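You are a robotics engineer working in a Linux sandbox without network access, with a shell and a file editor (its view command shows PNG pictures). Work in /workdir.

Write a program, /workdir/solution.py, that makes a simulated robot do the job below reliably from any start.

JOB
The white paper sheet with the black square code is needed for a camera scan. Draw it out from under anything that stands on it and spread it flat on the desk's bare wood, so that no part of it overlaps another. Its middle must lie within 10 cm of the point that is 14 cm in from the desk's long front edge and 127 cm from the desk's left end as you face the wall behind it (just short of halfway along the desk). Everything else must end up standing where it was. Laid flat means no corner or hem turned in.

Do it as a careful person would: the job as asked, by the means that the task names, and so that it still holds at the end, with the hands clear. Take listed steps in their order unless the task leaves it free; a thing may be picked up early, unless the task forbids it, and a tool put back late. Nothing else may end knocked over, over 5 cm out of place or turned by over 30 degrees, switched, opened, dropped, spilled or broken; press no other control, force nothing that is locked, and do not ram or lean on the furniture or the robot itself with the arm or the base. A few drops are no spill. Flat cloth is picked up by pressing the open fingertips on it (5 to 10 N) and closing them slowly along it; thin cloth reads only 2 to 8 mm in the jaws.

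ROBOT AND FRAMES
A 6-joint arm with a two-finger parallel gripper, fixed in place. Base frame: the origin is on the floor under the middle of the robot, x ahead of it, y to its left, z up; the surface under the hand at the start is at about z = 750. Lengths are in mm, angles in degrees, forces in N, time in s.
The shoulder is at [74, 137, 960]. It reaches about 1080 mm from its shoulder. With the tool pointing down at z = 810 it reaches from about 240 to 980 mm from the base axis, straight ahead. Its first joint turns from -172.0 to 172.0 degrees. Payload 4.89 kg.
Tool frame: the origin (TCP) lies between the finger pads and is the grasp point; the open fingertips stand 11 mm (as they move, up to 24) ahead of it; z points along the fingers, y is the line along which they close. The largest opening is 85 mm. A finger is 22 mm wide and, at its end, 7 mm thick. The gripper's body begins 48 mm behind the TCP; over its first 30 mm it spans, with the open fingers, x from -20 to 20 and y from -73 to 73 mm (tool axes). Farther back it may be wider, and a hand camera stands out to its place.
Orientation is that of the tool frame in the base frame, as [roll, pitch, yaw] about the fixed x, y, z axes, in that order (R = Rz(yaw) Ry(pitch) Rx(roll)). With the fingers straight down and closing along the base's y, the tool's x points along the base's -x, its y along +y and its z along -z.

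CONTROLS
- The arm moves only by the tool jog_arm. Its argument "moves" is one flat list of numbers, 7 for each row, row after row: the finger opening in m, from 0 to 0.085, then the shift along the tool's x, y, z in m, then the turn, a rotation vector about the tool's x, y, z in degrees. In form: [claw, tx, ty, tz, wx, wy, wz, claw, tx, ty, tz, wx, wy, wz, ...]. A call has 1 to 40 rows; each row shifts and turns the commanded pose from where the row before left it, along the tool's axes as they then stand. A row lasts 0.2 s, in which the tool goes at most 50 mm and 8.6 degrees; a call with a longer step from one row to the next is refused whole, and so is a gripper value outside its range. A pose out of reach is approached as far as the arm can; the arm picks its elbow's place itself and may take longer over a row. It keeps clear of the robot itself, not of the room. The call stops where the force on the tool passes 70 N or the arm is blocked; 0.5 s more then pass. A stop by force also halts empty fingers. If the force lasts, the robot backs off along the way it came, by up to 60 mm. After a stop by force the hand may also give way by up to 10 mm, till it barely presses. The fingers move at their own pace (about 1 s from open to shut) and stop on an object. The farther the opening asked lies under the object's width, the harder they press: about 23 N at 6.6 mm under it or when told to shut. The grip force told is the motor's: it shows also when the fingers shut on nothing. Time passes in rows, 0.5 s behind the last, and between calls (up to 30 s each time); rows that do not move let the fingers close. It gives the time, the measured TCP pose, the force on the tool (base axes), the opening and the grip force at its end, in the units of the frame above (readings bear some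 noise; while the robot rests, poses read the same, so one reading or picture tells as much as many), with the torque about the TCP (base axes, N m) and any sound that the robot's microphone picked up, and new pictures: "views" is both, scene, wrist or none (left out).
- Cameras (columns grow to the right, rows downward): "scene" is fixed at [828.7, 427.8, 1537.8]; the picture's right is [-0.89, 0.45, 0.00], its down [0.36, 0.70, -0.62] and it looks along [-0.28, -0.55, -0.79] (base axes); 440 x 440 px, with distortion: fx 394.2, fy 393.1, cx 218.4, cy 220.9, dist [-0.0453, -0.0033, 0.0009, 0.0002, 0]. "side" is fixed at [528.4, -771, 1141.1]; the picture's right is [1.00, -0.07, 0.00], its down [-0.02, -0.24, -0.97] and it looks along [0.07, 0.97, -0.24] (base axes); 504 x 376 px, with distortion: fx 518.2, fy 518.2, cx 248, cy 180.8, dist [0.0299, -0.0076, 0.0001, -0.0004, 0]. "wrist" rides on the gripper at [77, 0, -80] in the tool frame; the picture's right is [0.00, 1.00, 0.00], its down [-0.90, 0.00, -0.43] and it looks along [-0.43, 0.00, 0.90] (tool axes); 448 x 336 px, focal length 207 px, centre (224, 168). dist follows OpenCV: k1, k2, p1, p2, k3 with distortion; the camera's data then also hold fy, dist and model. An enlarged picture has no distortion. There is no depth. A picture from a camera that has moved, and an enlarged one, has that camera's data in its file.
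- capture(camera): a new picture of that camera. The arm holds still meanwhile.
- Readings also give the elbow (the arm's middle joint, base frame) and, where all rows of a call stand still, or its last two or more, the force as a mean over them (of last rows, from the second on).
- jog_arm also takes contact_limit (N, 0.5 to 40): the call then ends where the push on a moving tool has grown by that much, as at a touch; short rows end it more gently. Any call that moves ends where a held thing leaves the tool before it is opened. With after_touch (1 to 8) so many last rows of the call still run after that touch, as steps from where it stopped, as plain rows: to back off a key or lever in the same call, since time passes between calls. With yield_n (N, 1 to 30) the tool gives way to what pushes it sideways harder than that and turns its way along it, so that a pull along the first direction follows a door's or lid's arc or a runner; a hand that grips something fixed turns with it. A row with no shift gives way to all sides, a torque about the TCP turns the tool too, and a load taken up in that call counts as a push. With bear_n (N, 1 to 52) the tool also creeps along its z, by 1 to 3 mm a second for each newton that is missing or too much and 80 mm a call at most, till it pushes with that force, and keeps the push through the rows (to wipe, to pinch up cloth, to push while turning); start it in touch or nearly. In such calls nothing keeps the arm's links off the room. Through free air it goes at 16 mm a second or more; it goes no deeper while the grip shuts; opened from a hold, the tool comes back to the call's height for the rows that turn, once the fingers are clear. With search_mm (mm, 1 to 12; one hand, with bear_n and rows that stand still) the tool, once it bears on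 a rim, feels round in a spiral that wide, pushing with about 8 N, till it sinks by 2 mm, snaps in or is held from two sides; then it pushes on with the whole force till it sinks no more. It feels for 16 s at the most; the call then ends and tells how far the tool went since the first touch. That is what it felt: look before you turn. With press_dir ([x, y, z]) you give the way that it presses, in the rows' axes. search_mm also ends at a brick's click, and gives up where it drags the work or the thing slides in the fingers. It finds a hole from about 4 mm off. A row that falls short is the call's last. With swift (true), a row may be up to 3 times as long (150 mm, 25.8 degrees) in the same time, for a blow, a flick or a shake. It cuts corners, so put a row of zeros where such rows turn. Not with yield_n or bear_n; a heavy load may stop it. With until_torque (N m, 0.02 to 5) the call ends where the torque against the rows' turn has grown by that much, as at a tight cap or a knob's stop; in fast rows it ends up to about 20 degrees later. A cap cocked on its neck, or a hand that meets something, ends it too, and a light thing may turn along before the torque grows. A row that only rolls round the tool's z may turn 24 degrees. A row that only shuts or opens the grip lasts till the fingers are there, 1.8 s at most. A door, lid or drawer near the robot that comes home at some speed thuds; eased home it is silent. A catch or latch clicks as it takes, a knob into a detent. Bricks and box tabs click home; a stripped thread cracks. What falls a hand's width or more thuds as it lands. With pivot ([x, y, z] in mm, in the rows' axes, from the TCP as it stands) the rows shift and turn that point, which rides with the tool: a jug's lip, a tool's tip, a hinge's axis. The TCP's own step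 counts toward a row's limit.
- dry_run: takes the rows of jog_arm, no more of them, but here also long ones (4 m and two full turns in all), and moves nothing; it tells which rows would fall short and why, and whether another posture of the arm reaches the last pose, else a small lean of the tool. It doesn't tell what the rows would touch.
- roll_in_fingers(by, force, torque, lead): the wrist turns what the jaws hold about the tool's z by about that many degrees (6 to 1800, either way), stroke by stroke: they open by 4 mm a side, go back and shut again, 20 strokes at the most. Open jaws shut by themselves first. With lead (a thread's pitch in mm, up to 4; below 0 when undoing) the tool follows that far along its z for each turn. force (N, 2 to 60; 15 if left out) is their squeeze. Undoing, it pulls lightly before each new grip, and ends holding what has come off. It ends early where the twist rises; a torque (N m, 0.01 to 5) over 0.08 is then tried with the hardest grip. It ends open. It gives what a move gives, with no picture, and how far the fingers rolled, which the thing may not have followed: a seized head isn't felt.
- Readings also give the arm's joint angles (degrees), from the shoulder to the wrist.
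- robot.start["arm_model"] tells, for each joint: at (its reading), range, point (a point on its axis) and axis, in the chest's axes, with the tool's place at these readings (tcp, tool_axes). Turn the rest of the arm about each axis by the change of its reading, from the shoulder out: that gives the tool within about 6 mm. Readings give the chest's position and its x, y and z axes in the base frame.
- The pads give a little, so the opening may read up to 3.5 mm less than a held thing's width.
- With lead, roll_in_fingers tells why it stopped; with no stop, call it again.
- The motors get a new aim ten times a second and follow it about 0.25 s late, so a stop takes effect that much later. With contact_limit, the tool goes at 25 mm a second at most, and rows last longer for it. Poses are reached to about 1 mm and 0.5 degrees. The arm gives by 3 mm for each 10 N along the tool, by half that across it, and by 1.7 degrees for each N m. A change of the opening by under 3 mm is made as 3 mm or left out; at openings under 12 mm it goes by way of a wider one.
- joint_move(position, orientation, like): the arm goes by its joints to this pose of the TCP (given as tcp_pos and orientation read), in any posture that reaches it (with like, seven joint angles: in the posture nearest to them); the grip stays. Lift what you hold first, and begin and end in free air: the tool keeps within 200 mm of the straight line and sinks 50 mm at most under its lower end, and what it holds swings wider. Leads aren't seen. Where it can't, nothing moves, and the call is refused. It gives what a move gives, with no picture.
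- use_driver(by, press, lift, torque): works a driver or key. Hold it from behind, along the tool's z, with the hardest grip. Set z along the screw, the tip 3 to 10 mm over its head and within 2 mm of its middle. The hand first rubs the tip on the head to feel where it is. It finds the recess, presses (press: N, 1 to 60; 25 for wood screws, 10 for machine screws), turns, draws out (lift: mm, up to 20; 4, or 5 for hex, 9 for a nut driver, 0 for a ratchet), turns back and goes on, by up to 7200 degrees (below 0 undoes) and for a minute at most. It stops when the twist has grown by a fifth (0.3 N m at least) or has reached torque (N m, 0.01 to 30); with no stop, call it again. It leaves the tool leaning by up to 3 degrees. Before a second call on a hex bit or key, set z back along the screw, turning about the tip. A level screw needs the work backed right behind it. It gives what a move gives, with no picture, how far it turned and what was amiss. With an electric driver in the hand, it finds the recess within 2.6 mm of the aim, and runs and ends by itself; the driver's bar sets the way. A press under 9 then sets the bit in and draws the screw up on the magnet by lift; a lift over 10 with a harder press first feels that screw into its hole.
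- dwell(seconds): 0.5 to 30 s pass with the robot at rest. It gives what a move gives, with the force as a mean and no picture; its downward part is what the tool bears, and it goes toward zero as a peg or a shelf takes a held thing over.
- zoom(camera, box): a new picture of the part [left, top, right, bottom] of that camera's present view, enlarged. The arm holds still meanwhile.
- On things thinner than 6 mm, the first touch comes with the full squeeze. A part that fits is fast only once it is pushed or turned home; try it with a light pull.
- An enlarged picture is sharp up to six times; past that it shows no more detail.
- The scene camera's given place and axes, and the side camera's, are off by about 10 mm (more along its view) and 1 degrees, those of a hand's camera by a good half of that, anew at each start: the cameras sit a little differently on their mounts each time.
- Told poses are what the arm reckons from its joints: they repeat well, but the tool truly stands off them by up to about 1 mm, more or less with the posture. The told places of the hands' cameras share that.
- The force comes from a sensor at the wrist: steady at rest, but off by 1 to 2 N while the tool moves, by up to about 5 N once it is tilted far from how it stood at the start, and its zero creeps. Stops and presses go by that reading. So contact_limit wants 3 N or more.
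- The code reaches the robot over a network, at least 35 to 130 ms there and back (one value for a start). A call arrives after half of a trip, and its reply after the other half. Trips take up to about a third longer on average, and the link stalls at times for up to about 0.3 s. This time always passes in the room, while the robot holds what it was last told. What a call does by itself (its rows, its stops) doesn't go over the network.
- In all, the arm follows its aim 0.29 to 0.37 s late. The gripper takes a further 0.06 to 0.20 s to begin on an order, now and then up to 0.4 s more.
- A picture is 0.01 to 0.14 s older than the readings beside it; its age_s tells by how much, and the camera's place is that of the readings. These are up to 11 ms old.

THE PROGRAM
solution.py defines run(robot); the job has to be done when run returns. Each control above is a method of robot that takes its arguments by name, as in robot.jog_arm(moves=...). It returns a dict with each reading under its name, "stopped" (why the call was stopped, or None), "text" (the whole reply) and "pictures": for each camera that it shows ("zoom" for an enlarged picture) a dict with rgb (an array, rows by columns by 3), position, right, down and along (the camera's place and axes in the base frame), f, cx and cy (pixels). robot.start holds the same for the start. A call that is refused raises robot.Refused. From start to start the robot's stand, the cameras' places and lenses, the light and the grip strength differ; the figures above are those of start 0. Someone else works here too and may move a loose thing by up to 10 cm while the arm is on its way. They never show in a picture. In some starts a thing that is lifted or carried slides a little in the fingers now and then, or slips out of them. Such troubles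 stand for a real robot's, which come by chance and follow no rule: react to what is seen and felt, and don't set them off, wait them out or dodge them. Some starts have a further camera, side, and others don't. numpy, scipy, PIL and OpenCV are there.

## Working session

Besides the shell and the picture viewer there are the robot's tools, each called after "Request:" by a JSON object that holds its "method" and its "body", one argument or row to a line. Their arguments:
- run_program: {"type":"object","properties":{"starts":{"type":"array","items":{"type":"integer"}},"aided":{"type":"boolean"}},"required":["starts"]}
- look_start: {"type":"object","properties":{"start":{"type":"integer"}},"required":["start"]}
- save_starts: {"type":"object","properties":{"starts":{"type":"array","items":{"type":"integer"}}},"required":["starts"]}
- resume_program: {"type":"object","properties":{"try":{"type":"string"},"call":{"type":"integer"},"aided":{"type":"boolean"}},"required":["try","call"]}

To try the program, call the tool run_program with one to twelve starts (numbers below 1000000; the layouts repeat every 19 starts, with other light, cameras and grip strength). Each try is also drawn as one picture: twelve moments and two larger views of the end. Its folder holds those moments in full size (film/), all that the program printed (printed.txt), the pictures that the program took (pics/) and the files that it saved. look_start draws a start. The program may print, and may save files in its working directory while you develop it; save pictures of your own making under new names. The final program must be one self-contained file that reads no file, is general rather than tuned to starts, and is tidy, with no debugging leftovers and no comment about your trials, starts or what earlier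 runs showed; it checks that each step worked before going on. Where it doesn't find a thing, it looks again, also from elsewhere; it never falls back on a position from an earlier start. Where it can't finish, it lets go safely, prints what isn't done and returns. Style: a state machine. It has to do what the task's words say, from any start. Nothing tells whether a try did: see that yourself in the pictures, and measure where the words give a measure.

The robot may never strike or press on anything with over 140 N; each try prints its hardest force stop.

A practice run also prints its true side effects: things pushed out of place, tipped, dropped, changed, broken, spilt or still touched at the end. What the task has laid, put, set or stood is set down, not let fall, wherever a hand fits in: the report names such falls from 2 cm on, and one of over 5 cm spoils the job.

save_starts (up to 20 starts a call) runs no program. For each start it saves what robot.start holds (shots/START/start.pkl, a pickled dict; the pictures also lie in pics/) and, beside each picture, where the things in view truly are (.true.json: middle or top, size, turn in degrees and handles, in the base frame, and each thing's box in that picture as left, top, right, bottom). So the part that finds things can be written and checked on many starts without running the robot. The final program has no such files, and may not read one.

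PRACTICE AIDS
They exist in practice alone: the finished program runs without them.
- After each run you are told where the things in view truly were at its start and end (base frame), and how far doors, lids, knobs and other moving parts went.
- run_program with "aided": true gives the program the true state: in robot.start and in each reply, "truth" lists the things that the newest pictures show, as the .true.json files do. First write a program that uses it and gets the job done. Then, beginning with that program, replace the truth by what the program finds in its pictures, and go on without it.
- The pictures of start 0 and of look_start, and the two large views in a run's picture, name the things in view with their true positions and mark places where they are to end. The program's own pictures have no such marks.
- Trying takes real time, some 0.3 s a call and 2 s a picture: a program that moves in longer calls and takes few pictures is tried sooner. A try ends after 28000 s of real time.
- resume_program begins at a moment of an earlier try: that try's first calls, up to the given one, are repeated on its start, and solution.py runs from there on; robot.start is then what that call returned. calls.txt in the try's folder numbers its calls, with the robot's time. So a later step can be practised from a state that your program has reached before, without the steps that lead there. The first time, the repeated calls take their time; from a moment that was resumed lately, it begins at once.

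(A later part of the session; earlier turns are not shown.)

```bash
cd /workdir && ls && wc -l src/*.py && cat src/70_job.py
```

```text
body.py
cal19.pkl
cal19b.pkl
cl.py
cs.py
dev.py
e1.py
ex.py
exp.py
last.sh
ld.sh
lg.sh
lib.py
mk.py
mk.sh
mont.py
old
pics
runs
rv.sh
shots
show.py
sm.sh
sm2.sh
solution.py
src
start0
t1.py
t10.py
t11.py
t12.py
t13.py
t14.py
t15.py
t16.py
t2.py
t20.py
t21.py
t22.py
t23.py
t24.py
t25.py
t26.py
t27.py
t28.py
t3.py
t30.py
t4.py
t5.py
t6.py
t7.py
t8.py
t9.py
tail.py
te.sh
tile.py
tl.py
tow_e.py
tri.py
tw.sh
tw2.sh
wh.sh
wl.sh
wr.sh
   37 src/00_head.py
   50 src/10_geometry.py
  124 src/20_view.py
   31 src/25_desk.py
   76 src/30_sheet.py
  109 src/40_panels.py
   73 src/45_wires.py
  161 src/60_hand.py
  576 src/70_job.py
 1237 total
# ------------------------------------------------------------------ the state machine

class State(Enum):
    """The steps in their order; each is run by the method of Job that has its name."""

    FIND_SHEET = 'finding the sheet'
    CALIBRATE = 'calibrating the hand camera'
    MEASURE_DESK = 'measuring the desk'
    NOTE_PLACES = 'finding the things that stand on the sheet'
    PARK_PHONE = 'setting the phone aside'
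    DRAW_SHEET = 'drawing the sheet out'
    FIND_WIRES = 'finding the wires on the sheet'
    RETURN_WIRES = 'putting the wires back'
    FREE_SHEET = 'working the sheet from under the receiver'
    RETURN_RECEIVER = 'putting the receiver back'
    OPEN_STAND = "opening the receiver's stand as it was"
    LAY_SHEET = 'laying the sheet flat in its place'
    RETURN_PHONE = 'putting the phone back'
    END = 'ending'


# A step is left out when one that it needs was given up.
NEEDS = {State.CALIBRATE: [State.FIND_SHEET], State.MEASURE_DESK: [State.CALIBRATE],
         State.NOTE_PLACES: [State.MEASURE_DESK], State.PARK_PHONE: [State.NOTE_PLACES],
         State.DRAW_SHEET: [State.PARK_PHONE], State.FIND_WIRES: [State.DRAW_SHEET],
         State.RETURN_WIRES: [State.FIND_WIRES], State.FREE_SHEET: [State.DRAW_SHEET],
         State.RETURN_RECEIVER: [State.NOTE_PLACES], State.OPEN_STAND: [State.RETURN_RECEIVER],
         State.LAY_SHEET: [State.FREE_SHEET, State.RETURN_RECEIVER], State.RETURN_PHONE: [State.NOTE_PLACES]}
MOST_VISITS, MOST_SETBACKS = 20, 6

# Camera places relative to the sheet, and the camera's roll, for the calibration
CALIBRATION_EYES = (((-300, -40, 330), 0), ((-230, -240, 300), -35), ((-330, 0, 250), 45), ((-190, -70, 400), 0))

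# The phone. It topples forward if it lands on its stand, so it is carried and set down a little more upright.
PHONE_HOLD = np.array([-4.0, 0.0, -19.0])   # from its middle to where it is gripped
PHONE_LEAN = 78.0
PHONE_LIFT = 9.0
CARRY_TILT, LANDING_TILT = PHONE.tilt + 2, PHONE.tilt + 4
PHONE_BERTH = (5.0, 9.0)                    # kept (ahead, left) from the plug that hangs before its right edge
PHONE_FAR, PHONE_CLOSE = (-190, 70), (-108, 23)   # halts (ahead, up) on the way to it
PHONE_LANE = (20.0, 24.0)                   # it passes the plug this far to the left, at least and at most,
PHONE_ROOM = 120.0                          # and if it can, this far from the receiver's middle

# The tow starts just in front of the receiver. Its path is given as (share of the way to the mat's edge, mm to
# the left, yaw): straight till the sheet is out from under the big drone's leg, as a twist would crease it
# there, and then turned so that its far corner swings clear of the small drone's foot.
TOW_SPOT = (-40.0, 10.0)
TOW_PATH = ((0.2, 2, 0), (0.42, 6, 0), (0.57, 8, 8), (0.8, 8, 8), (1.0, 7, 7))
TOW_LEAN, TOW_FORCE = 38.0, 22.0
DRAWN_DEPTH = 30.0                          # the receiver's middle stays this far on the mat
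LOAD_SPOT, LOAD_RADIUS = (12.0, -7.0), 53.0  # middle and spread of the receiver's friction on the ground

# The wires are swept back in one stroke. Over the sheet the fingertips rest on the wires alone and lean just
# enough to keep them from slipping out behind. On the mat the hand leans more the nearer it comes to their
# place, to reach in under what overhangs there.
SWEEP_OVERLAP, SWEEP_YAW = 10.0, -3.0
SHEET_LEANS = (2.5, 3.5, 5.5)
MAT_LEANS = ((-110, -92, -50, -8), (6, 26, 35, 41))
WIRE_EYES = ((-220, -10, 320), (-190, -5, 280), (-250, -15, 260))

# The receiver is pushed on its screen, clear of its buttons, as (ahead, up, lean). On paper its stand sticks
# and folds, so a low push keeps the load off it; on the mat a high push slides it open. So does pressing on
# the top edge and easing that back.
LOW_PUSH, HIGH_PUSH = (-12.0, 20.0, 42.0), (-4.0, 47.0, 50.0)
PULL = (-90.0, 6.0)                         # the sheet's way between two pushes
STAND_LEAN, STAND_FORCE = 58.0, 12.0


class Job:
    """Each state looks first. It passes on if its aim is met; otherwise it acts and has itself checked."""

    def __init__(self, robot):
        self.hand = Hand(robot)
        self.failures = (Setback, robot.Refused, ValueError)   # the last from a fit to a useless picture
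        self.state = State.FIND_SHEET
        self.visits, self.setbacks, self.undone = Counter(), Counter(), {}
        self.home, self.seen = {}, {}       # poses of the things at first, and as last seen or expected
        self.wires = []
        self.z = self.wood_z = TABLE_HEIGHT  # heights of the mat and of the wood
        self.yaw = 0.0                      # the desk's
        self.wood = self.mat_edge = self.goal = self.park = self.tilt = None
        self.tows = self.bumps = 0
        self.check_again = False

    def run(self):
        while self.state is not State.END:
            self.step()
        for state, reason in self.undone.items():
            print(f'Not done: {state.value} ({reason}).')
        if not self.undone:
            print('Done: the sheet lies flat in its place and the other things are back where they were.')

    def step(self):
        state = self.state
        self.visits[state] += 1
        missing = [need.value for need in NEEDS.get(state, []) if need in self.undone]
        if missing:
            self.undone.setdefault(state, f'it needs {missing[0]}')
        elif self.visits[state] > MOST_VISITS:
            self.undone.setdefault(state, 'it did not come right')
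        if state in self.undone:
            self.state = list(State)[list(State).index(state) + 1]
            return
        try:
            self.state = getattr(self, state.name.lower())()
        except self.failures as setback:
            print(f'Setback in {state.value}: {setback}.')
            self.setbacks[state] += 1
            if self.setbacks[state] >= MOST_SETBACKS:
                self.undone[state] = str(setback)

    # ---- places and looks

    def near(self, spot, offset=(0, 0, 0)):
        """The point at an offset from a spot of the surface."""
        return np.r_[spot[:2], self.z] + turn('z', self.yaw) @ np.r_[offset, 0][:3]

    def depth(self, spots):
        """How far beyond the mat's front edge spots lie."""
        return unplace(self.mat_edge, spots[..., :2])[..., 0]

    def ground(self, spot):
        return self.wood_z if self.mat_edge is not None and self.depth(spot) < -15 else self.z

    def flip(self, flipped):
        if flipped != self.hand.flipped:
            elsewhere = np.array([-8, -20, 8]) * (sum(self.setbacks.values()) % 4)
            self.hand.flip(self.near(self.home[SHEET], elsewhere + [-437, -143, 0]))

    def locate(self, thing, reach=110):
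        """Looks for a thing around its expected pose, more widely from each further viewpoint."""
        self.flip(False)
        expected = self.seen[thing]
        for count, eye in enumerate(thing.eyes):
            view = self.hand.look(self.near(expected, eye), self.near(expected), thing.zoom / (1 + 0.3 * count))
            pose = thing.find(view, expected, reach + 40 * count, self.ground(expected))
            if pose is not None:
                self.seen[thing] = pose
                return pose
        raise Setback(f'the {thing.name} is not in sight')

    # ---- the survey

    def find_sheet(self):
        self.hand.claw = OPEN
        for left in (-50, -250, 150):
            self.hand.go(self.near((470, left), (0, 0, 350)), attitude(lean=12))
            pose = SHEET.find(self.hand.view(), np.array([800.0, left + 50]), 250, self.z)
            if pose is not None:
                self.home[SHEET] = self.seen[SHEET] = pose
                return State.CALIBRATE
        raise Setback('the sheet is not in sight')

    def calibrate(self):
        middle = self.near(self.home[SHEET])
        target = self.near(middle, (-30, 0))
        elsewhere = self.setbacks[State.CALIBRATE] * np.array([-12, -20, 5])
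        self.flip(True)
        views = [self.hand.view(target, 2)]
        self.flip(False)
        views += [self.hand.look(middle + eye + elsewhere, target, 2, roll) for eye, roll in CALIBRATION_EYES]
        result = find_mount(views, middle, self.z)
        if result is None:
            raise Setback('the views do not agree')
        self.hand.mount, self.z = result
        return State.MEASURE_DESK

    def measure_desk(self):
        sheet, elsewhere = self.home[SHEET], 30 * self.setbacks[State.MEASURE_DESK]
        self.hand.go(self.near(sheet, (-450, -110 - elsewhere, 350 + elsewhere)), attitude(lean=12))
        view = self.hand.view()
        ahead = self.near(sheet, (-250, -50))
        self.wood = np.median(tint(view.sample(at_height(grid(ahead, 40, 120, 4), self.z))), axis=(0, 1))
        front = find_wood_end(view, self.wood, np.r_[ahead[:2], 180], 450, 300, self.z)
        self.mat_edge = find_wood_end(view, self.wood, np.r_[ahead[:2], 0], 250, 300, self.z)
        if front is None or self.mat_edge is None:
            raise Setback("the desk's front edge or the mat's is not in sight")
        desk = front - [0, 0, 180]
        self.yaw = desk[2]
        end_view = self.hand.look(self.near(desk, (25, 90 + elsewhere, 550)),
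                                  self.near(desk, (GOAL_FROM_FRONT, GOAL_FROM_LEFT)), 2 / (1 + elsewhere / 150))
        start = np.r_[place(desk, (GOAL_FROM_FRONT, GOAL_FROM_LEFT / 2)), self.yaw + 90]
        end = find_wood_end(end_view, self.wood, start, GOAL_FROM_LEFT, 110, self.z)
        if end is None:
            raise Setback("the desk's left end is not in sight")
        left = unplace(desk, end[:2])[1] - GOAL_FROM_LEFT
        self.goal = np.r_[place(desk, (GOAL_FROM_FRONT + EDGE_MARGIN, left)), self.yaw]

        def bare(spot, half_x, half_y):
            return is_wood(view, at_height(grid(spot, half_x, half_y, 4), self.z), self.wood).mean() > 0.85
        parks = [self.near(self.goal, (ahead, left)) for ahead in (85, 30) for left in (-245, -300)]
        self.park = next((park for park in parks if bare(self.near(park, (25, 0)), 50, 55)), None)
        if self.park is None or not bare(self.goal, *SHEET_HALF):
            raise Setback('there is no bare wood for the sheet and the phone')
        return State.NOTE_PLACES

    def note_places(self):
        self.home[SHEET] = self.locate(SHEET)
        for panel in (PHONE, RECEIVER):
            self.seen.setdefault(panel, self.home[SHEET])
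            self.home[panel] = self.locate(panel, 150)
        self.tilt = self.receiver_stance()[4]
        return State.PARK_PHONE

    # ---- the phone

    def park_phone(self):
        if np.linalg.norm(self.locate_phone()[:2] - self.park[:2]) < 25:
            return State.DRAW_SHEET
        self.carry_phone(outward=True)
        return State.PARK_PHONE

    def return_phone(self):
        distance, angle = apart(self.locate_phone(), self.home[PHONE])
        if distance > min(20 + 5 * self.bumps, 35) or angle > 12:
            self.check_again = True
            self.carry_phone(outward=False)
            return State.RETURN_PHONE
        again, self.check_again = self.check_again, False
        return State.RETURN_RECEIVER if again else State.END

    def phone_stance(self, pose, ahead=0.0, up=0.0):
        """The hand's pose for holding the phone by its sides, moved ahead and up."""
        middle = np.r_[pose[:2], self.z + PHONE.middle_height]
        return middle + turn('z', pose[2]) @ (PHONE_HOLD + [ahead, 0, up]), attitude(pose[2], PHONE_LEAN, 180)

    def face_phone(self, halt):
        """Looks at the phone from a halt on the way to gripping it; gives its pose or None."""
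        expected = self.seen[PHONE]
        self.flip(True)
        self.hand.go(*self.phone_stance(expected, *halt), step=30)
        view = self.hand.view(self.near(expected, (0, 0, PHONE.middle_height)), 1.4)
        pose = PHONE.find(view, expected, 110, self.ground(expected))
        if pose is not None:
            self.seen[PHONE] = pose
        return pose

    def locate_phone(self):
        pose = self.face_phone(PHONE_FAR) if self.hand.flipped else None
        return self.locate(PHONE) if pose is None else pose

    def phone_route(self, pose, outward):
        """Halts on the rest of the way between the phone's home and its parking place, through the lane."""
        home = self.home[PHONE]
        ahead, left = PHONE_BERTH
        room = unplace(np.r_[home[:2], self.yaw], self.near(self.seen[RECEIVER], (0, -PHONE_ROOM))[:2])[1]
        lane = np.clip(room, *PHONE_LANE)
        offsets = ((ahead, left), (ahead, lane), (-65 - self.depth(home), lane))
        corners = np.array([self.near(home, offset) for offset in offsets] + [self.park])[:, :2]
        corners = corners if outward else corners[::-1]
        legs = np.diff(corners, axis=0)
        shares = np.clip(((pose[:2] - corners[:-1]) * legs).sum(1) / ((legs ** 2).sum(1) + 1e-6), 0, 1)
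        joins = corners[:-1] + shares[:, None] * legs
        leg = np.linalg.norm(joins - pose[:2], axis=1).argmin()
        halts = [np.r_[place(pose, (ahead if outward else 0, 0)), pose[2]]]
        for corner in at_height(np.r_[joins[leg:leg + 1], corners[leg + 1:]], home[2]):
            halts += list(np.linspace(halts[-1], corner, int(apart(halts[-1], corner)[0] / 85) + 2)[1:])
        return halts

    def carry_phone(self, outward):
        """Takes the phone along its route just clear of the ground and sets it down; early if it slips."""
        hand = self.hand
        self.face_phone(PHONE_FAR)
        try:
            for _ in range(3):
                expected, pose = self.seen[PHONE], self.face_phone(PHONE_CLOSE)
                if pose is not None and (np.array(apart(pose, expected)) < [9, 4]).all():
                    break
            else:
                raise Setback('the phone is not where it was seen')
            self.hold_and_carry(pose, outward)
        finally:
            hand.go(*self.phone_stance(self.seen[PHONE], *PHONE_FAR), step=30)

    def hold_and_carry(self, pose, outward):
        hand, hold = self.hand, None
        middle = self.z + PHONE.middle_height
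        try:
            hand.creep(*self.phone_stance(pose))
            hand.grip(PHONE_GRIP)
            hold = Hold(hand, PHONE, np.r_[pose[:2], middle, pose[2], PHONE.tilt])
            for halt in self.phone_route(pose, outward):
                before = hand.tcp
                arrived = hold.bring(halt, middle + PHONE_LIFT, CARRY_TILT)
                held = hold.watch()
                if not arrived and hold.stance()[2] > middle + PHONE_LIFT / 2:
                    print('The phone has touched something; taking a new hold.')
                    self.bumps += 1
                    back = (before - hand.tcp) * [1, 1, 0]
                    hand.shift(back * 10 / max(np.linalg.norm(back), 10))
                    hold.watch()
                    break
                if not (arrived and held) or hold.has_slid():
                    print('The phone has slipped; taking a new hold.')
                    break
        finally:
            if hold is not None:
                self.set_down(hold)
            hand.grip(OPEN)
            hand.shift(-80 * hand.axes[:, 2])

    def set_down(self, hold):
        """Lowers the held phone, clear of the mat's edge, until its lower edge is seen to be on the ground."""
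        for limit in (3.0, 5.0, 8.0):
            pose = self.seen[PHONE] = hold.stance()[[0, 1, 3]]
            if not hold.gripped():
                return
            foot = self.depth(place(pose, (-14, 0)))
            if abs(foot) < 14:
                pose[:2] = self.near(pose, (np.copysign(14, foot) - foot, 0))[:2]
            standing = self.ground(place(pose, (-14, 0))) + PHONE.middle_height
            hold.bring(pose, standing + 7, LANDING_TILT)
            self.hand.lower(16, 2.0, limit)
            hold.watch()
            *_, z, _, tilt = hold.stance()
            if z < standing + 4 and abs(tilt - LANDING_TILT) < 3:
                return

    # ---- the sheet

    def draw_sheet(self):
        sheet, home = self.locate(SHEET), self.home[RECEIVER]
        receiver = self.seen[RECEIVER] = carried(self.home[SHEET], sheet, home)
        start = np.r_[self.near(home, TOW_SPOT)[:2], self.yaw]
        spot = carried(self.home[SHEET], sheet, start)
        path = [np.r_[self.near(start, (share * (9 - self.depth(start)), left))[:2], self.yaw + yaw]
                for share, left, yaw in TOW_PATH]
        path = [halt for halt in path if self.depth(halt) < self.depth(spot) - 12]
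        if path and self.depth(receiver) > DRAWN_DEPTH + 30:
            self.tow(spot, path)
        elif self.depth(receiver) > DRAWN_DEPTH + 8:
            drawn = np.r_[self.near(home, (DRAWN_DEPTH - self.depth(home), 8))[:2], home[2] - 2]
            self.steer(sheet, place(receiver, LOAD_SPOT), carried(receiver, drawn, sheet))
        else:
            return State.FIND_WIRES
        return State.DRAW_SHEET

    def tow(self, spot, path):
        """Pulls the loaded sheet over the mat with the leaning fingers, pressing harder each time."""
        hand, axes = self.hand, attitude(spot[2], TOW_LEAN)
        force = TOW_FORCE + 4 * min(self.tows, 3)
        self.tows += 1
        hand.claw = RAKE
        for offset, step in (((-210, -100, 125), 40), ((-90, -5, 35), 30), ((0, 0, 17), 20)):
            hand.go(self.near(spot, offset) - axes @ HEEL, axes, step)
        try:
            # The fingers spread as the load grows; forced open by it, they would snap back and crease the paper.
            hand.land(HEEL, self.z, 7.0)
            hand.claw += SPREAD
            hand.bear(13.0)
            hand.claw += SPREAD
            for halt in path:
                hand.rub(HEEL, halt, attitude(halt[2], TOW_LEAN), force)
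        finally:
            self.seen[SHEET] = self.seen[SHEET] + np.r_[hand.point(HEEL)[:2] - spot[:2], 0]
            hand.shift([0, 0, 30])
            hand.go(self.near(hand.tcp, (-90, -100, 150)), axes)

    def steer(self, sheet, load, target):
        """Slides the loaded sheet to a pose, pulling on the line along which the load's friction acts."""
        way = place(target, unplace(sheet, load)) - load
        spots = self.press_spots(sheet)
        arms = spots - load
        moments = arms[:, 0] * way[1] - arms[:, 1] * way[0] - LOAD_RADIUS ** 2 * np.radians(target[2] - sheet[2])
        costs = abs(moments) / np.linalg.norm(way) + 0.1 * np.linalg.norm(arms, axis=1)
        self.slide(sheet, spots[costs.argmin()], [target], 12.0)

    def press_spots(self, sheet):
        """Spots of the sheet that rest on the wood, with room for the upright hand beside the receiver."""
        spots = place(sheet, grid((0, 0), *(SHEET_HALF - 20), 4).reshape(-1, 2))
        left = unplace(np.r_[self.home[RECEIVER][:2], self.yaw], spots)[:, 1]
        spots = spots[(self.depth(spots) < -25) & (left < -60)]
        if not len(spots):
            raise Setback('no part of the sheet rests on the wood')
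        return spots

    def slide(self, sheet, spot, poses, force):
        """Presses the upright fingers on a spot of the sheet and takes the sheet through the poses."""
        hand = self.hand
        press = np.r_[spot, self.yaw - (poses[-1][2] - sheet[2]) / 2]
        hand.claw = SHUT
        hand.go(self.near(spot, (-30, -10, 160)), attitude(press[2]))
        hand.go(self.near(spot, (0, 0, 40)), attitude(press[2]), step=20)
        try:
            hand.land(TIP, self.z, force)
            self.wood_z = hand.point(TIP)[2]
            for pose in poses:
                halt = carried(sheet, pose, press)
                hand.rub(TIP, halt, attitude(halt[2]), force, step=4.0)
                self.seen[SHEET] = pose
        finally:
            hand.shift([0, 0, 30])
            hand.go(self.near(hand.tcp, (-20, -10, 220)), hand.axes)

    def is_loaded(self):
        return self.on_sheet(place(self.seen[RECEIVER], RECEIVER_FEET), 4)

    def free_sheet(self):
        """Pushes the receiver home along the sheet and draws the sheet out again, till the two have parted."""
        receiver, sheet, home = self.locate(RECEIVER), self.locate(SHEET, 150), self.home[RECEIVER]
        if not self.is_loaded():
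            return State.RETURN_RECEIVER
        if self.depth(receiver) < self.depth(home) - 15:
            self.push(receiver, np.r_[self.near(home, (3, 14))[:2], home[2]])
        else:
            spots = self.press_spots(sheet)
            spot = spots[np.linalg.norm((spots - receiver[:2]) * [0.3, 1], axis=1).argmin()]
            drawn = np.r_[self.near(sheet, PULL)[:2], sheet[2]]
            self.slide(sheet, spot, [drawn], 10.0)
            self.seen[RECEIVER] = (receiver + carried(sheet, drawn, receiver)) / 2
        return State.FREE_SHEET

    def lay_sheet(self):
        sheet = self.locate(SHEET, 150)
        if self.is_loaded():
            return State.FREE_SHEET
        goal = np.r_[self.goal[:2], sheet[2] + wrap(self.yaw - sheet[2], 180)]
        distance, angle = apart(sheet, goal)
        if distance > 20 or angle > 6:
            spots = self.press_spots(sheet)
            spot = spots[np.linalg.norm(spots - sheet[:2], axis=1).argmin()]
            self.slide(sheet, spot, [sheet + (goal - sheet) * [0.5, 0.5, 0], goal], 10.0)
            return State.LAY_SHEET
        slanting = (-300, -40 - 15 * self.setbacks[State.LAY_SHEET], 330)   # so that a raised corner shows
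        view = self.hand.look(self.near(sheet, slanting), self.near(sheet), SHEET.zoom)
        if not SHEET.lies_open(view, sheet, self.wood, self.wood_z):
            raise Setback('the sheet does not lie open on bare wood')
        return State.RETURN_PHONE

    # ---- the wires

    def find_wires(self):
        sheet, found = self.seen[SHEET], {}
        target = self.near(place(sheet, (70, 50)))
        for eye in ((-120, 0, 320), (-140, -20, 290), (-100, 0, 300)):
            view = self.hand.look(self.near(self.home[SHEET], eye), target, 2.2)
            found = max(found, find_wires_on_sheet(view, sheet, self.seen[RECEIVER], self.z), key=len)
            if len(found) > 1:
                break
        if not found:
            raise Setback('no wire is in sight')
        self.wires = list(found)
        for wire, pose in found.items():
            self.seen[wire], self.home[wire] = pose, carried(sheet, self.home[SHEET], pose)
        return State.RETURN_WIRES

    def return_wires(self):
        end = min((self.home[wire] for wire in self.wires), key=self.depth)
        way = np.linspace(carried(self.home[SHEET], self.seen[SHEET], end), end, 41)
        middle, poses = way[20], {}
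        for eye in WIRE_EYES:
            view = self.hand.look(self.near(end, eye), self.near(middle), 2.6)
            found = {wire: wire.find(view, middle, apart(middle, end)[0] + 20, self.z)
                     for wire in self.wires if wire not in poses}
            poses.update({wire: pose for wire, pose in found.items() if pose is not None})
            if len(poses) == len(self.wires):
                break
        astray = [pose for wire, pose in poses.items() if apart(pose, self.home[wire])[0] > 25]
        missing = len(poses) < len(self.wires)
        if missing and self.setbacks[State.RETURN_WIRES] < 2:
            # A wire would show on the white sheet, so it lies on the mat beyond.
            astray.append(next((spot for spot in way if not self.on_sheet(spot, 19)), way[-8]))
        if astray:
            self.sweep(min(astray, key=self.depth), end)
            self.seen[RECEIVER] = carried(self.home[SHEET], self.locate(SHEET), self.home[RECEIVER])
        if missing:
            raise Setback('a wire is not in sight')
        return State.RETURN_WIRES if astray else State.FREE_SHEET

    def sweep(self, start, end):
        """Takes the wires from start on to end: under the fingertips off the sheet, then ahead of them."""
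        hand, yaw = self.hand, self.yaw + SWEEP_YAW
        lane = np.r_[self.near(end, (0, -3))[:2], self.yaw]
        ahead, aside = unplace(lane, start[:2])
        if not (-160 < ahead < 0 and abs(aside) < 25 and unplace(lane, self.seen[RECEIVER][:2])[1] > 85):
            raise Setback('there is no room for the hand at the wires')

        def heel(ahead, up=0.0):
            return self.near(lane, (ahead, np.interp(ahead, (-140, -80), (np.clip(aside, -4, 4), 0)), up))
        edge = first = ahead - SWEEP_OVERLAP
        while self.on_sheet(heel(edge), 9):
            edge += 1
        halts = [(halt, np.interp(halt, *MAT_LEANS)) for halt in np.linspace(edge, -8, 7)]
        if edge > first:
            halts[:1] = zip(np.linspace(first, edge, len(SHEET_LEANS)), SHEET_LEANS)
        axes = attitude(yaw, halts[0][1])
        hand.claw = COMB
        hand.go(heel(-120, 210), attitude(yaw))
        try:
            hand.creep(heel(-120, 45), attitude(yaw))
            hand.creep(heel(first, 8) - axes @ HEEL, axes)
            hand.land(HEEL, self.z, 3.5, step=2.0)
            for halt, lean in halts[1:]:
                hand.rub(HEEL, heel(halt), attitude(yaw, lean), 3.5, step=2.5)
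        finally:
            hand.shift([0, 0, 8])
            hand.go(heel(-90, 47), attitude(self.yaw, 5), step=15)
            hand.go(heel(-112, 210), attitude(self.yaw), step=20)

    def on_sheet(self, spot, margin):
        return (abs(unplace(self.seen[SHEET], spot[..., :2])) < SHEET_HALF + margin).all(-1).any()

    # ---- the receiver

    def return_receiver(self):
        pose, home = self.locate(RECEIVER), self.home[RECEIVER]
        distance, angle = apart(pose, home)
        short = self.depth(home) - self.depth(pose)
        if short > 8 or angle > 8:
            self.push(pose, np.r_[self.near(home, (max(3 - short, 0), 8))[:2], home[2]])
            return State.RETURN_RECEIVER
        if distance > 40:
            raise Setback('the receiver stands beside its place')
        return State.OPEN_STAND

    def push(self, pose, target):
        """Pushes the receiver to a pose along a smooth curve, since it goes the way that its back faces."""
        hand = self.hand
        manner = LOW_PUSH if self.is_loaded() else HIGH_PUSH
        length, aside = unplace(target, pose[:2]) * [-1, 1]
        rest = aside - np.clip(aside, -length / 4, length / 4)
        course = CubicHermiteSpline([-length, 0], [aside, rest], [np.tan(np.radians(pose[2] - target[2])), 0])

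        def stance(pose, ahead=0.0, left=0.0, up=0.0):
            axes = attitude(pose[2], manner[2])
            toe = np.r_[place(pose, (manner[0] + ahead, left)), self.z + manner[1] + up]
            return toe - axes @ TOE, axes
        hand.claw = FORK
        hand.go(*stance(pose, -120, -70, 110))
        hand.go(*stance(pose, -55, 0, 25), step=30)
        try:
            hand.creep(*stance(pose, -20))
            for ahead in np.linspace(-length, 0, int(length / 22) + 2):
                heading = np.degrees(np.arctan(course(ahead, 1)))
                halt = np.r_[place(target, (ahead, course(ahead))), target[2] + heading]
                hand.creep(*stance(halt), step=3.0, limit=10.0)
                self.seen[RECEIVER] = halt
        finally:
            hand.shift(turn('z', self.yaw) @ [-60, 0, 15])
            hand.go(self.near(hand.tcp, (-90, -80, 150)), hand.axes)

    def receiver_stance(self):
        pose, eye = self.seen[RECEIVER], RECEIVER.eyes[self.setbacks[self.state] % len(RECEIVER.eyes)]
        view = self.hand.look(self.near(pose, eye), self.near(pose, (0, 0, RECEIVER.middle_height)), 3.0)
        stance = RECEIVER.find_stance(view, pose, 30, self.z)
        if stance is None:
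            raise Setback('the receiver is not in sight')
        return stance

    def open_stand(self):
        hand, stance = self.hand, self.receiver_stance()
        if stance[4] < self.tilt + 2.5:
            return State.LAY_SHEET
        if self.visits[State.OPEN_STAND] > 4:
            raise Setback('it still stands steeper than it did')
        top = stance[:3] + RECEIVER.axes(stance) @ [-1, -3, RECEIVER.size[2] / 2]
        way = RECEIVER.size[2] * np.radians(stance[4] - self.tilt) + 4
        axes = attitude(stance[3], STAND_LEAN)

        def heel(*offset):
            return top + turn('z', stance[3]) @ offset
        hand.claw = NARROW
        hand.go(heel(-130, -70, 110) - axes @ HEEL, axes)
        hand.go(heel(-45, 0, 25) - axes @ HEEL, axes, step=25)
        try:
            hand.creep(heel(0, 0, 12) - axes @ HEEL, axes)
            hand.land(HEEL, top[2], STAND_FORCE, step=2.0)
            hand.rub(HEEL, heel(way, 0, 0), axes, STAND_FORCE, step=1.0)
        finally:
            hand.shift([0, 0, 14])
            hand.go(heel(-130, -70, 110) - axes @ HEEL, axes)
        return State.OPEN_STAND


def run(robot):
    Job(robot).run()
```

```bash
cd /workdir && cat src/00_head.py src/45_wires.py src/60_hand.py
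```

```text
"""Draws the code sheet out from under the things on it and lays it flat on the desk's bare wood.

The phone is lifted aside. The sheet is then towed to the edge of the mat by the pressing fingertips, with
the receiver and the wires riding on it. These are slid back to where they were, the sheet is slid to
its place and the phone is stood back. Lengths are in mm, angles in degrees, forces in N; a flat pose
is (x, y, yaw), and offsets are (ahead, left, up) for someone who faces the desk.
"""
from collections import Counter
from enum import Enum

import cv2
import numpy as np
from scipy.interpolate import CubicHermiteSpline
from scipy.optimize import least_squares
from scipy.spatial.transform import Rotation

# The job
GOAL_FROM_FRONT = 140.0
GOAL_FROM_LEFT = 1270.0
EDGE_MARGIN = 20.0                    # the sheet is laid this much further from the desk's edge

# The things
TABLE_HEIGHT = 750.0
SHEET_HALF = np.array([105.0, 148.5])
CODE_HALF = 45.0
WIRE_THICKNESS = 1.5
RECEIVER_DEPTH = 58.0                 # from its middle to the foot of its stand
RECEIVER_FEET = np.r_[np.linspace((-12, -70), (-12, 70), 15), np.linspace((58, -25), (58, 25), 6)]

# The gripper; its points are given in the tool frame
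OPEN, FORK, PHONE_GRIP, RAKE, COMB, NARROW, SHUT = 85.0, 70.0, 60.0, 30.0, 20.0, 14.0, 0.0
SPREAD = 3.5                          # a little over the least change of the opening that the jaws make
TIP = np.array([0.0, 0.0, 24.0])      # middle of the fingertips when they are nearly shut
HEEL = np.array([11.0, 0.0, 24.0])    # their edge that touches the ground when the hand leans
TOE = np.array([-11.0, 0.0, 17.5])    # their opposite edge when they are spread to a fork


# ------------------------------------------------------------------ the wires

class Wire:
    """A thin red or dark wire. Its pose is that of the bow near its middle, where two fingertips can push it."""

    def __init__(self, course, red):
        self.name = 'red wire' if red else 'dark wire'
        self.course, self.red = course, red
        along = np.gradient(course, axis=0)
        self.normals = along[:, ::-1] * [1, -1] / np.linalg.norm(along, axis=1, keepdims=True)

    def contrast(self, view, image, spots, yaw, z):
        """Laid at each of the spots, how far the image stands out over both sides of its course."""
        courses = (place(np.r_[0, 0, yaw], self.course + side * self.normals) for side in (0, -2.2, 2.2))
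        on, left, right = (view.sample(at_height(spots[:, None] + course, z + WIRE_THICKNESS / 2), image)
                           for course in courses)
        return np.clip(on - np.maximum(left, right), -0.05, 0.3)

    def find(self, view, near, reach, z):
        """Its pose up to reach before or behind the pose near, or None; its halves may have turned apart."""
        rgb = blur(view.rgb, 0.8)
        image = redness(rgb) if self.red else -np.log(rgb.max(-1) + 20)
        spots = grid(near, reach, 18, 1.0).reshape(-1, 2)
        yaws = near[2] + np.arange(-36, 37, 1.5)
        halves = (np.array_split(self.contrast(view, image, spots, yaw, z), 2, axis=1) for yaw in yaws)
        scores = np.array([[first.mean(1), second.mean(1)] for first, second in halves])
        totals = scores.max(0).mean(0)
        best = totals.argmax()
        rival = totals[abs(spots - spots[best])[:, 0] > 12].max()
        if totals[best] < max(0.11, 1.4 * rival) or scores[:, :, best].max(0).min() < 0.08:
            return None
        return np.r_[spots[best], yaws[scores[:, :, best].argmax(0)].mean()]


def thin_course(spots, step):
    """The middle line of a patch of spots that lie step apart, if it is long, thin and smooth; else None."""
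    spread = spots - spots.mean(0)
    along = spread @ np.linalg.svd(spread, full_matrices=False)[2][0]
    if np.ptp(along) < 70 or len(spots) * step ** 2 / np.ptp(along) > 5:
        return None
    stations = np.arange(along.min() + 1.5, along.max() - 1.5, 3.0)
    course = np.array([spots[abs(along - station) < 1.5].mean(0) for station in stations])
    return course if np.linalg.norm(np.diff(course, 2, axis=0), axis=1).mean() < 0.6 else None


def find_wires_on_sheet(view, sheet, receiver, z):
    """The wires that lie on the sheet's blank part, clear of the receiver, with their poses."""
    step = 0.5
    local = grid((0, 0), *(SHEET_HALF + 12), step)
    points = at_height(place(sheet, local), z + WIRE_THICKNESS / 2)
    rgb = blur(view.sample(points), 1.0)
    white = whiteness(rgb)
    disc = cv2.getStructuringElement(cv2.MORPH_ELLIPSE, (11, 11))
    ground = cv2.morphologyEx(white, cv2.MORPH_CLOSE, disc)
    ahead, left = np.moveaxis(unplace(receiver, points[..., :2]), -1, 0)
    clear = (ahead > RECEIVER_DEPTH) | (left < -RECEIVER.size[1] / 2 - 10)
    clear &= view.shows(points) & (abs(local).max(-1) > CODE_HALF)
    paper = (abs(local) < SHEET_HALF + 2).all(-1) & (ground > np.percentile(white, 80) - 0.9)
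    reddish = cv2.morphologyEx(rgb[..., 0] - rgb[..., 1], cv2.MORPH_TOPHAT, disc) > 22
    dark = paper & (ground - white > 0.25) & (blur(reddish.astype(np.float32), 1.0) < 0.02)
    wires = {}
    for red, mask in ((False, dark), (True, reddish)):
        labels = cv2.connectedComponents((mask & clear).astype(np.uint8))[1]
        for label in np.flatnonzero(np.bincount(labels.ravel())[1:] > 150) + 1:
            course = thin_course(points[labels == label][:, :2], step)
            if course is not None and paper[labels == label].mean() > 0.5:
                middle = np.arange(-5, 6) + len(course) // 2
                chords = (course[middle - 4] + course[middle + 4]) / 2
                pose = np.r_[chords[unplace(receiver, chords)[:, 0].argmax()], 0.0]
                wires[Wire(unplace(pose, course), red)] = pose
    return wires


# ------------------------------------------------------------------ the hand

class Setback(Exception):
    """A step did not work."""


class Hand:
    """The arm with its gripper and camera, moved by poses in the base frame."""

    def __init__(self, robot):
        self.robot = robot
        self.note(robot.start)
        self.claw = min(self.opening, OPEN)
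        self.flipped = False
        self.mount = np.zeros(6)
        self.lens = View(robot.start['pictures']['wrist'], self.mount)
        self.camera_place = (self.lens.eye - self.tcp) @ self.axes
        self.camera_axes = self.axes.T @ self.lens.axes

    def note(self, reply):
        self.tcp = np.array(reply['tcp_pos'], float)
        self.axes = Rotation.from_euler('xyz', reply['orientation'], degrees=True).as_matrix()
        self.opening = reply['opening']
        self.stopped = reply['stopped']

    def point(self, local):
        return self.tcp + self.axes @ local

    def jog(self, rows, **options):
        """Runs rows of (shift, turn) in the tool's axes; tells whether they ran without a stop."""
        for first in range(0, len(rows), 40):
            moves = [np.r_[self.claw / 1000, row[:3] / 1000, row[3:]] for row in rows[first:first + 40]]
            self.note(self.robot.jog_arm(moves=np.concatenate(moves).tolist(), **options))
            if self.stopped:
                return False
        return True

    def move(self, tcp, axes, step, spin, **options):
        """Goes straight to a pose, by step mm and spin degrees a row at most."""
        shift = tcp - self.tcp
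        twist = Rotation.from_matrix(self.axes.T @ axes).as_rotvec(degrees=True)
        count = int(max(np.linalg.norm(shift) / step, np.linalg.norm(twist) / spin)) + 1
        turned = Rotation.from_rotvec(np.outer(np.arange(count) / count, twist), degrees=True).as_matrix()
        return self.jog([np.r_[shift @ self.axes @ each, twist] / count for each in turned], **options)

    def go(self, tcp, axes, step=40.0):
        """A move through free air."""
        if not self.move(tcp, axes, step, 8.0) or np.linalg.norm(tcp - self.tcp) > 8:
            raise Setback(f'the arm did not get to {tcp.round()}')

    def creep(self, tcp, axes, step=5.0, limit=6.0):
        """A slow move close to things, which ends at a touch."""
        if not self.move(tcp, axes, step, 2.0, contact_limit=limit):
            raise Setback(f'the hand was stopped near {self.tcp.round()}')

    def shift(self, offset):
        """A short move away from a touch."""
        self.move(self.tcp + offset, self.axes, 15.0, 8.0)

    def lower(self, depth, step, limit):
        """Goes down by depth at most; tells whether something was touched."""
        return not self.move(self.tcp - [0, 0, depth], self.axes, step, 2.0, contact_limit=limit)

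    def land(self, local, z, force, step=4.0):
        """Comes down on the surface at height z with a point of the fingers and bears on it."""
        if not self.lower(self.point(local)[2] - z + 10, step, 3.5) or self.point(local)[2] > z + 5:
            raise Setback('the fingertips did not land where they should')
        self.bear(force)

    def bear(self, force):
        self.jog([np.zeros(6)] * 3, bear_n=force, press_dir=(-self.axes[2]).tolist())

    def rub(self, local, spot, axes, force, step=3.0):
        """Takes a point of the fingers along the surface to a spot, bearing down all the way."""
        tcp = np.r_[spot[:2], self.point(local)[2]] - axes @ local
        if not self.move(tcp, axes, step, 1.5, bear_n=force, press_dir=(-self.axes[2]).tolist()):
            raise Setback('the fingertips got stuck')

    def grip(self, claw):
        self.claw = claw
        self.jog([np.zeros(6)])

    def flip(self, spot):
        """Changes between the two postures of the wrist, in the free air over a spot at the desk's edge.

        Flipped, the camera is over the fingers, so that they can come in almost level.
        """
        postures = {False: (spot + [0, 0, 300], attitude(), [-20, 0, 0, 100, 106, 90, -20]),
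                    True: (spot + [140, 0, 250], attitude(0, 60, 180), [-20, 0, 0, 130, 10, -90, 0])}
        self.go(*postures[self.flipped][:2])
        tcp, axes, joints = postures[not self.flipped]
        angles = Rotation.from_matrix(axes).as_euler('xyz', degrees=True)
        self.note(self.robot.joint_move(position=tcp.tolist(), orientation=angles.tolist(), like=joints))
        if self.stopped:
            raise Setback('the wrist did not turn over')
        self.flipped = not self.flipped

    def view(self, target=None, zoom=1.0):
        """A picture from where the hand is, enlarged around the target."""
        if target is None:
            return View(self.robot.capture(camera='wrist')['pictures']['wrist'], self.mount)
        local = (target - self.point(self.camera_place)) @ self.axes @ self.camera_axes
        size = np.array(self.lens.rgb.shape[1::-1])
        middle = self.lens.centre + self.lens.focal * local[:2] / local[2]
        corner = np.clip(middle - size / zoom / 2, 0, size - size / zoom)
        box = np.r_[corner, corner + size / zoom].astype(int).tolist()
        return View(self.robot.zoom(camera='wrist', box=box)['pictures']['zoom'], self.mount)

    def look(self, eye, target, zoom, roll=0.0):
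        """A picture of the target, taken with the fingers open and the camera at eye."""
        along = (target - eye) / np.linalg.norm(target - eye)
        right = np.cross([0, 0, 1.0], along) / np.linalg.norm(along[:2])
        axes = np.c_[right, np.cross(along, right), along] @ turn('z', roll) @ self.camera_axes.T
        tcp = eye - axes @ self.camera_place
        self.claw = OPEN
        self.go(tcp, axes)
        if self.opening < OPEN - 5:
            self.grip(OPEN)
        return self.view(target, zoom)


class Hold:
    """A panel that the flipped hand holds by its sides; the camera watches how it sits in the fingers."""

    def __init__(self, hand, panel, stance):
        self.hand, self.panel = hand, panel
        self.note(stance)
        if not self.watch():
            raise Setback(f'the {panel.name} is not in the fingers')
        self.first_seat, self.first_slant = self.seat, self.slant

    def lean(self):
        return np.degrees(np.arccos(-self.hand.axes[2, 2]))

    def note(self, stance):
        self.seat = (stance[:3] - self.hand.tcp) @ self.hand.axes
        self.slant = stance[4] - self.lean()

    def stance(self):
        ahead = self.hand.axes[:, 2]
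        yaw = np.degrees(np.arctan2(ahead[1], ahead[0]))
        return np.r_[self.hand.point(self.seat), yaw, self.lean() + self.slant]

    def gripped(self):
        return abs(self.hand.opening - self.panel.size[1]) < 4

    def watch(self):
        """Looks at it anew; tells whether it is still in the fingers."""
        stance = self.panel.follow(self.hand.view(), self.stance())
        if stance is not None:
            self.note(stance)
        return stance is not None and self.gripped()

    def has_slid(self):
        return np.linalg.norm(self.seat - self.first_seat) > 9 or abs(self.slant - self.first_slant) > 4.5

    def bring(self, pose, z, tilt):
        """Takes its middle to a pose at height z; tells whether it got there without a touch."""
        axes = attitude(pose[2], min(tilt - self.slant, 87), 180)
        return self.hand.move(np.r_[pose[:2], z] - axes @ self.seat, axes, 5.0, 2.0, contact_limit=5.0)
```

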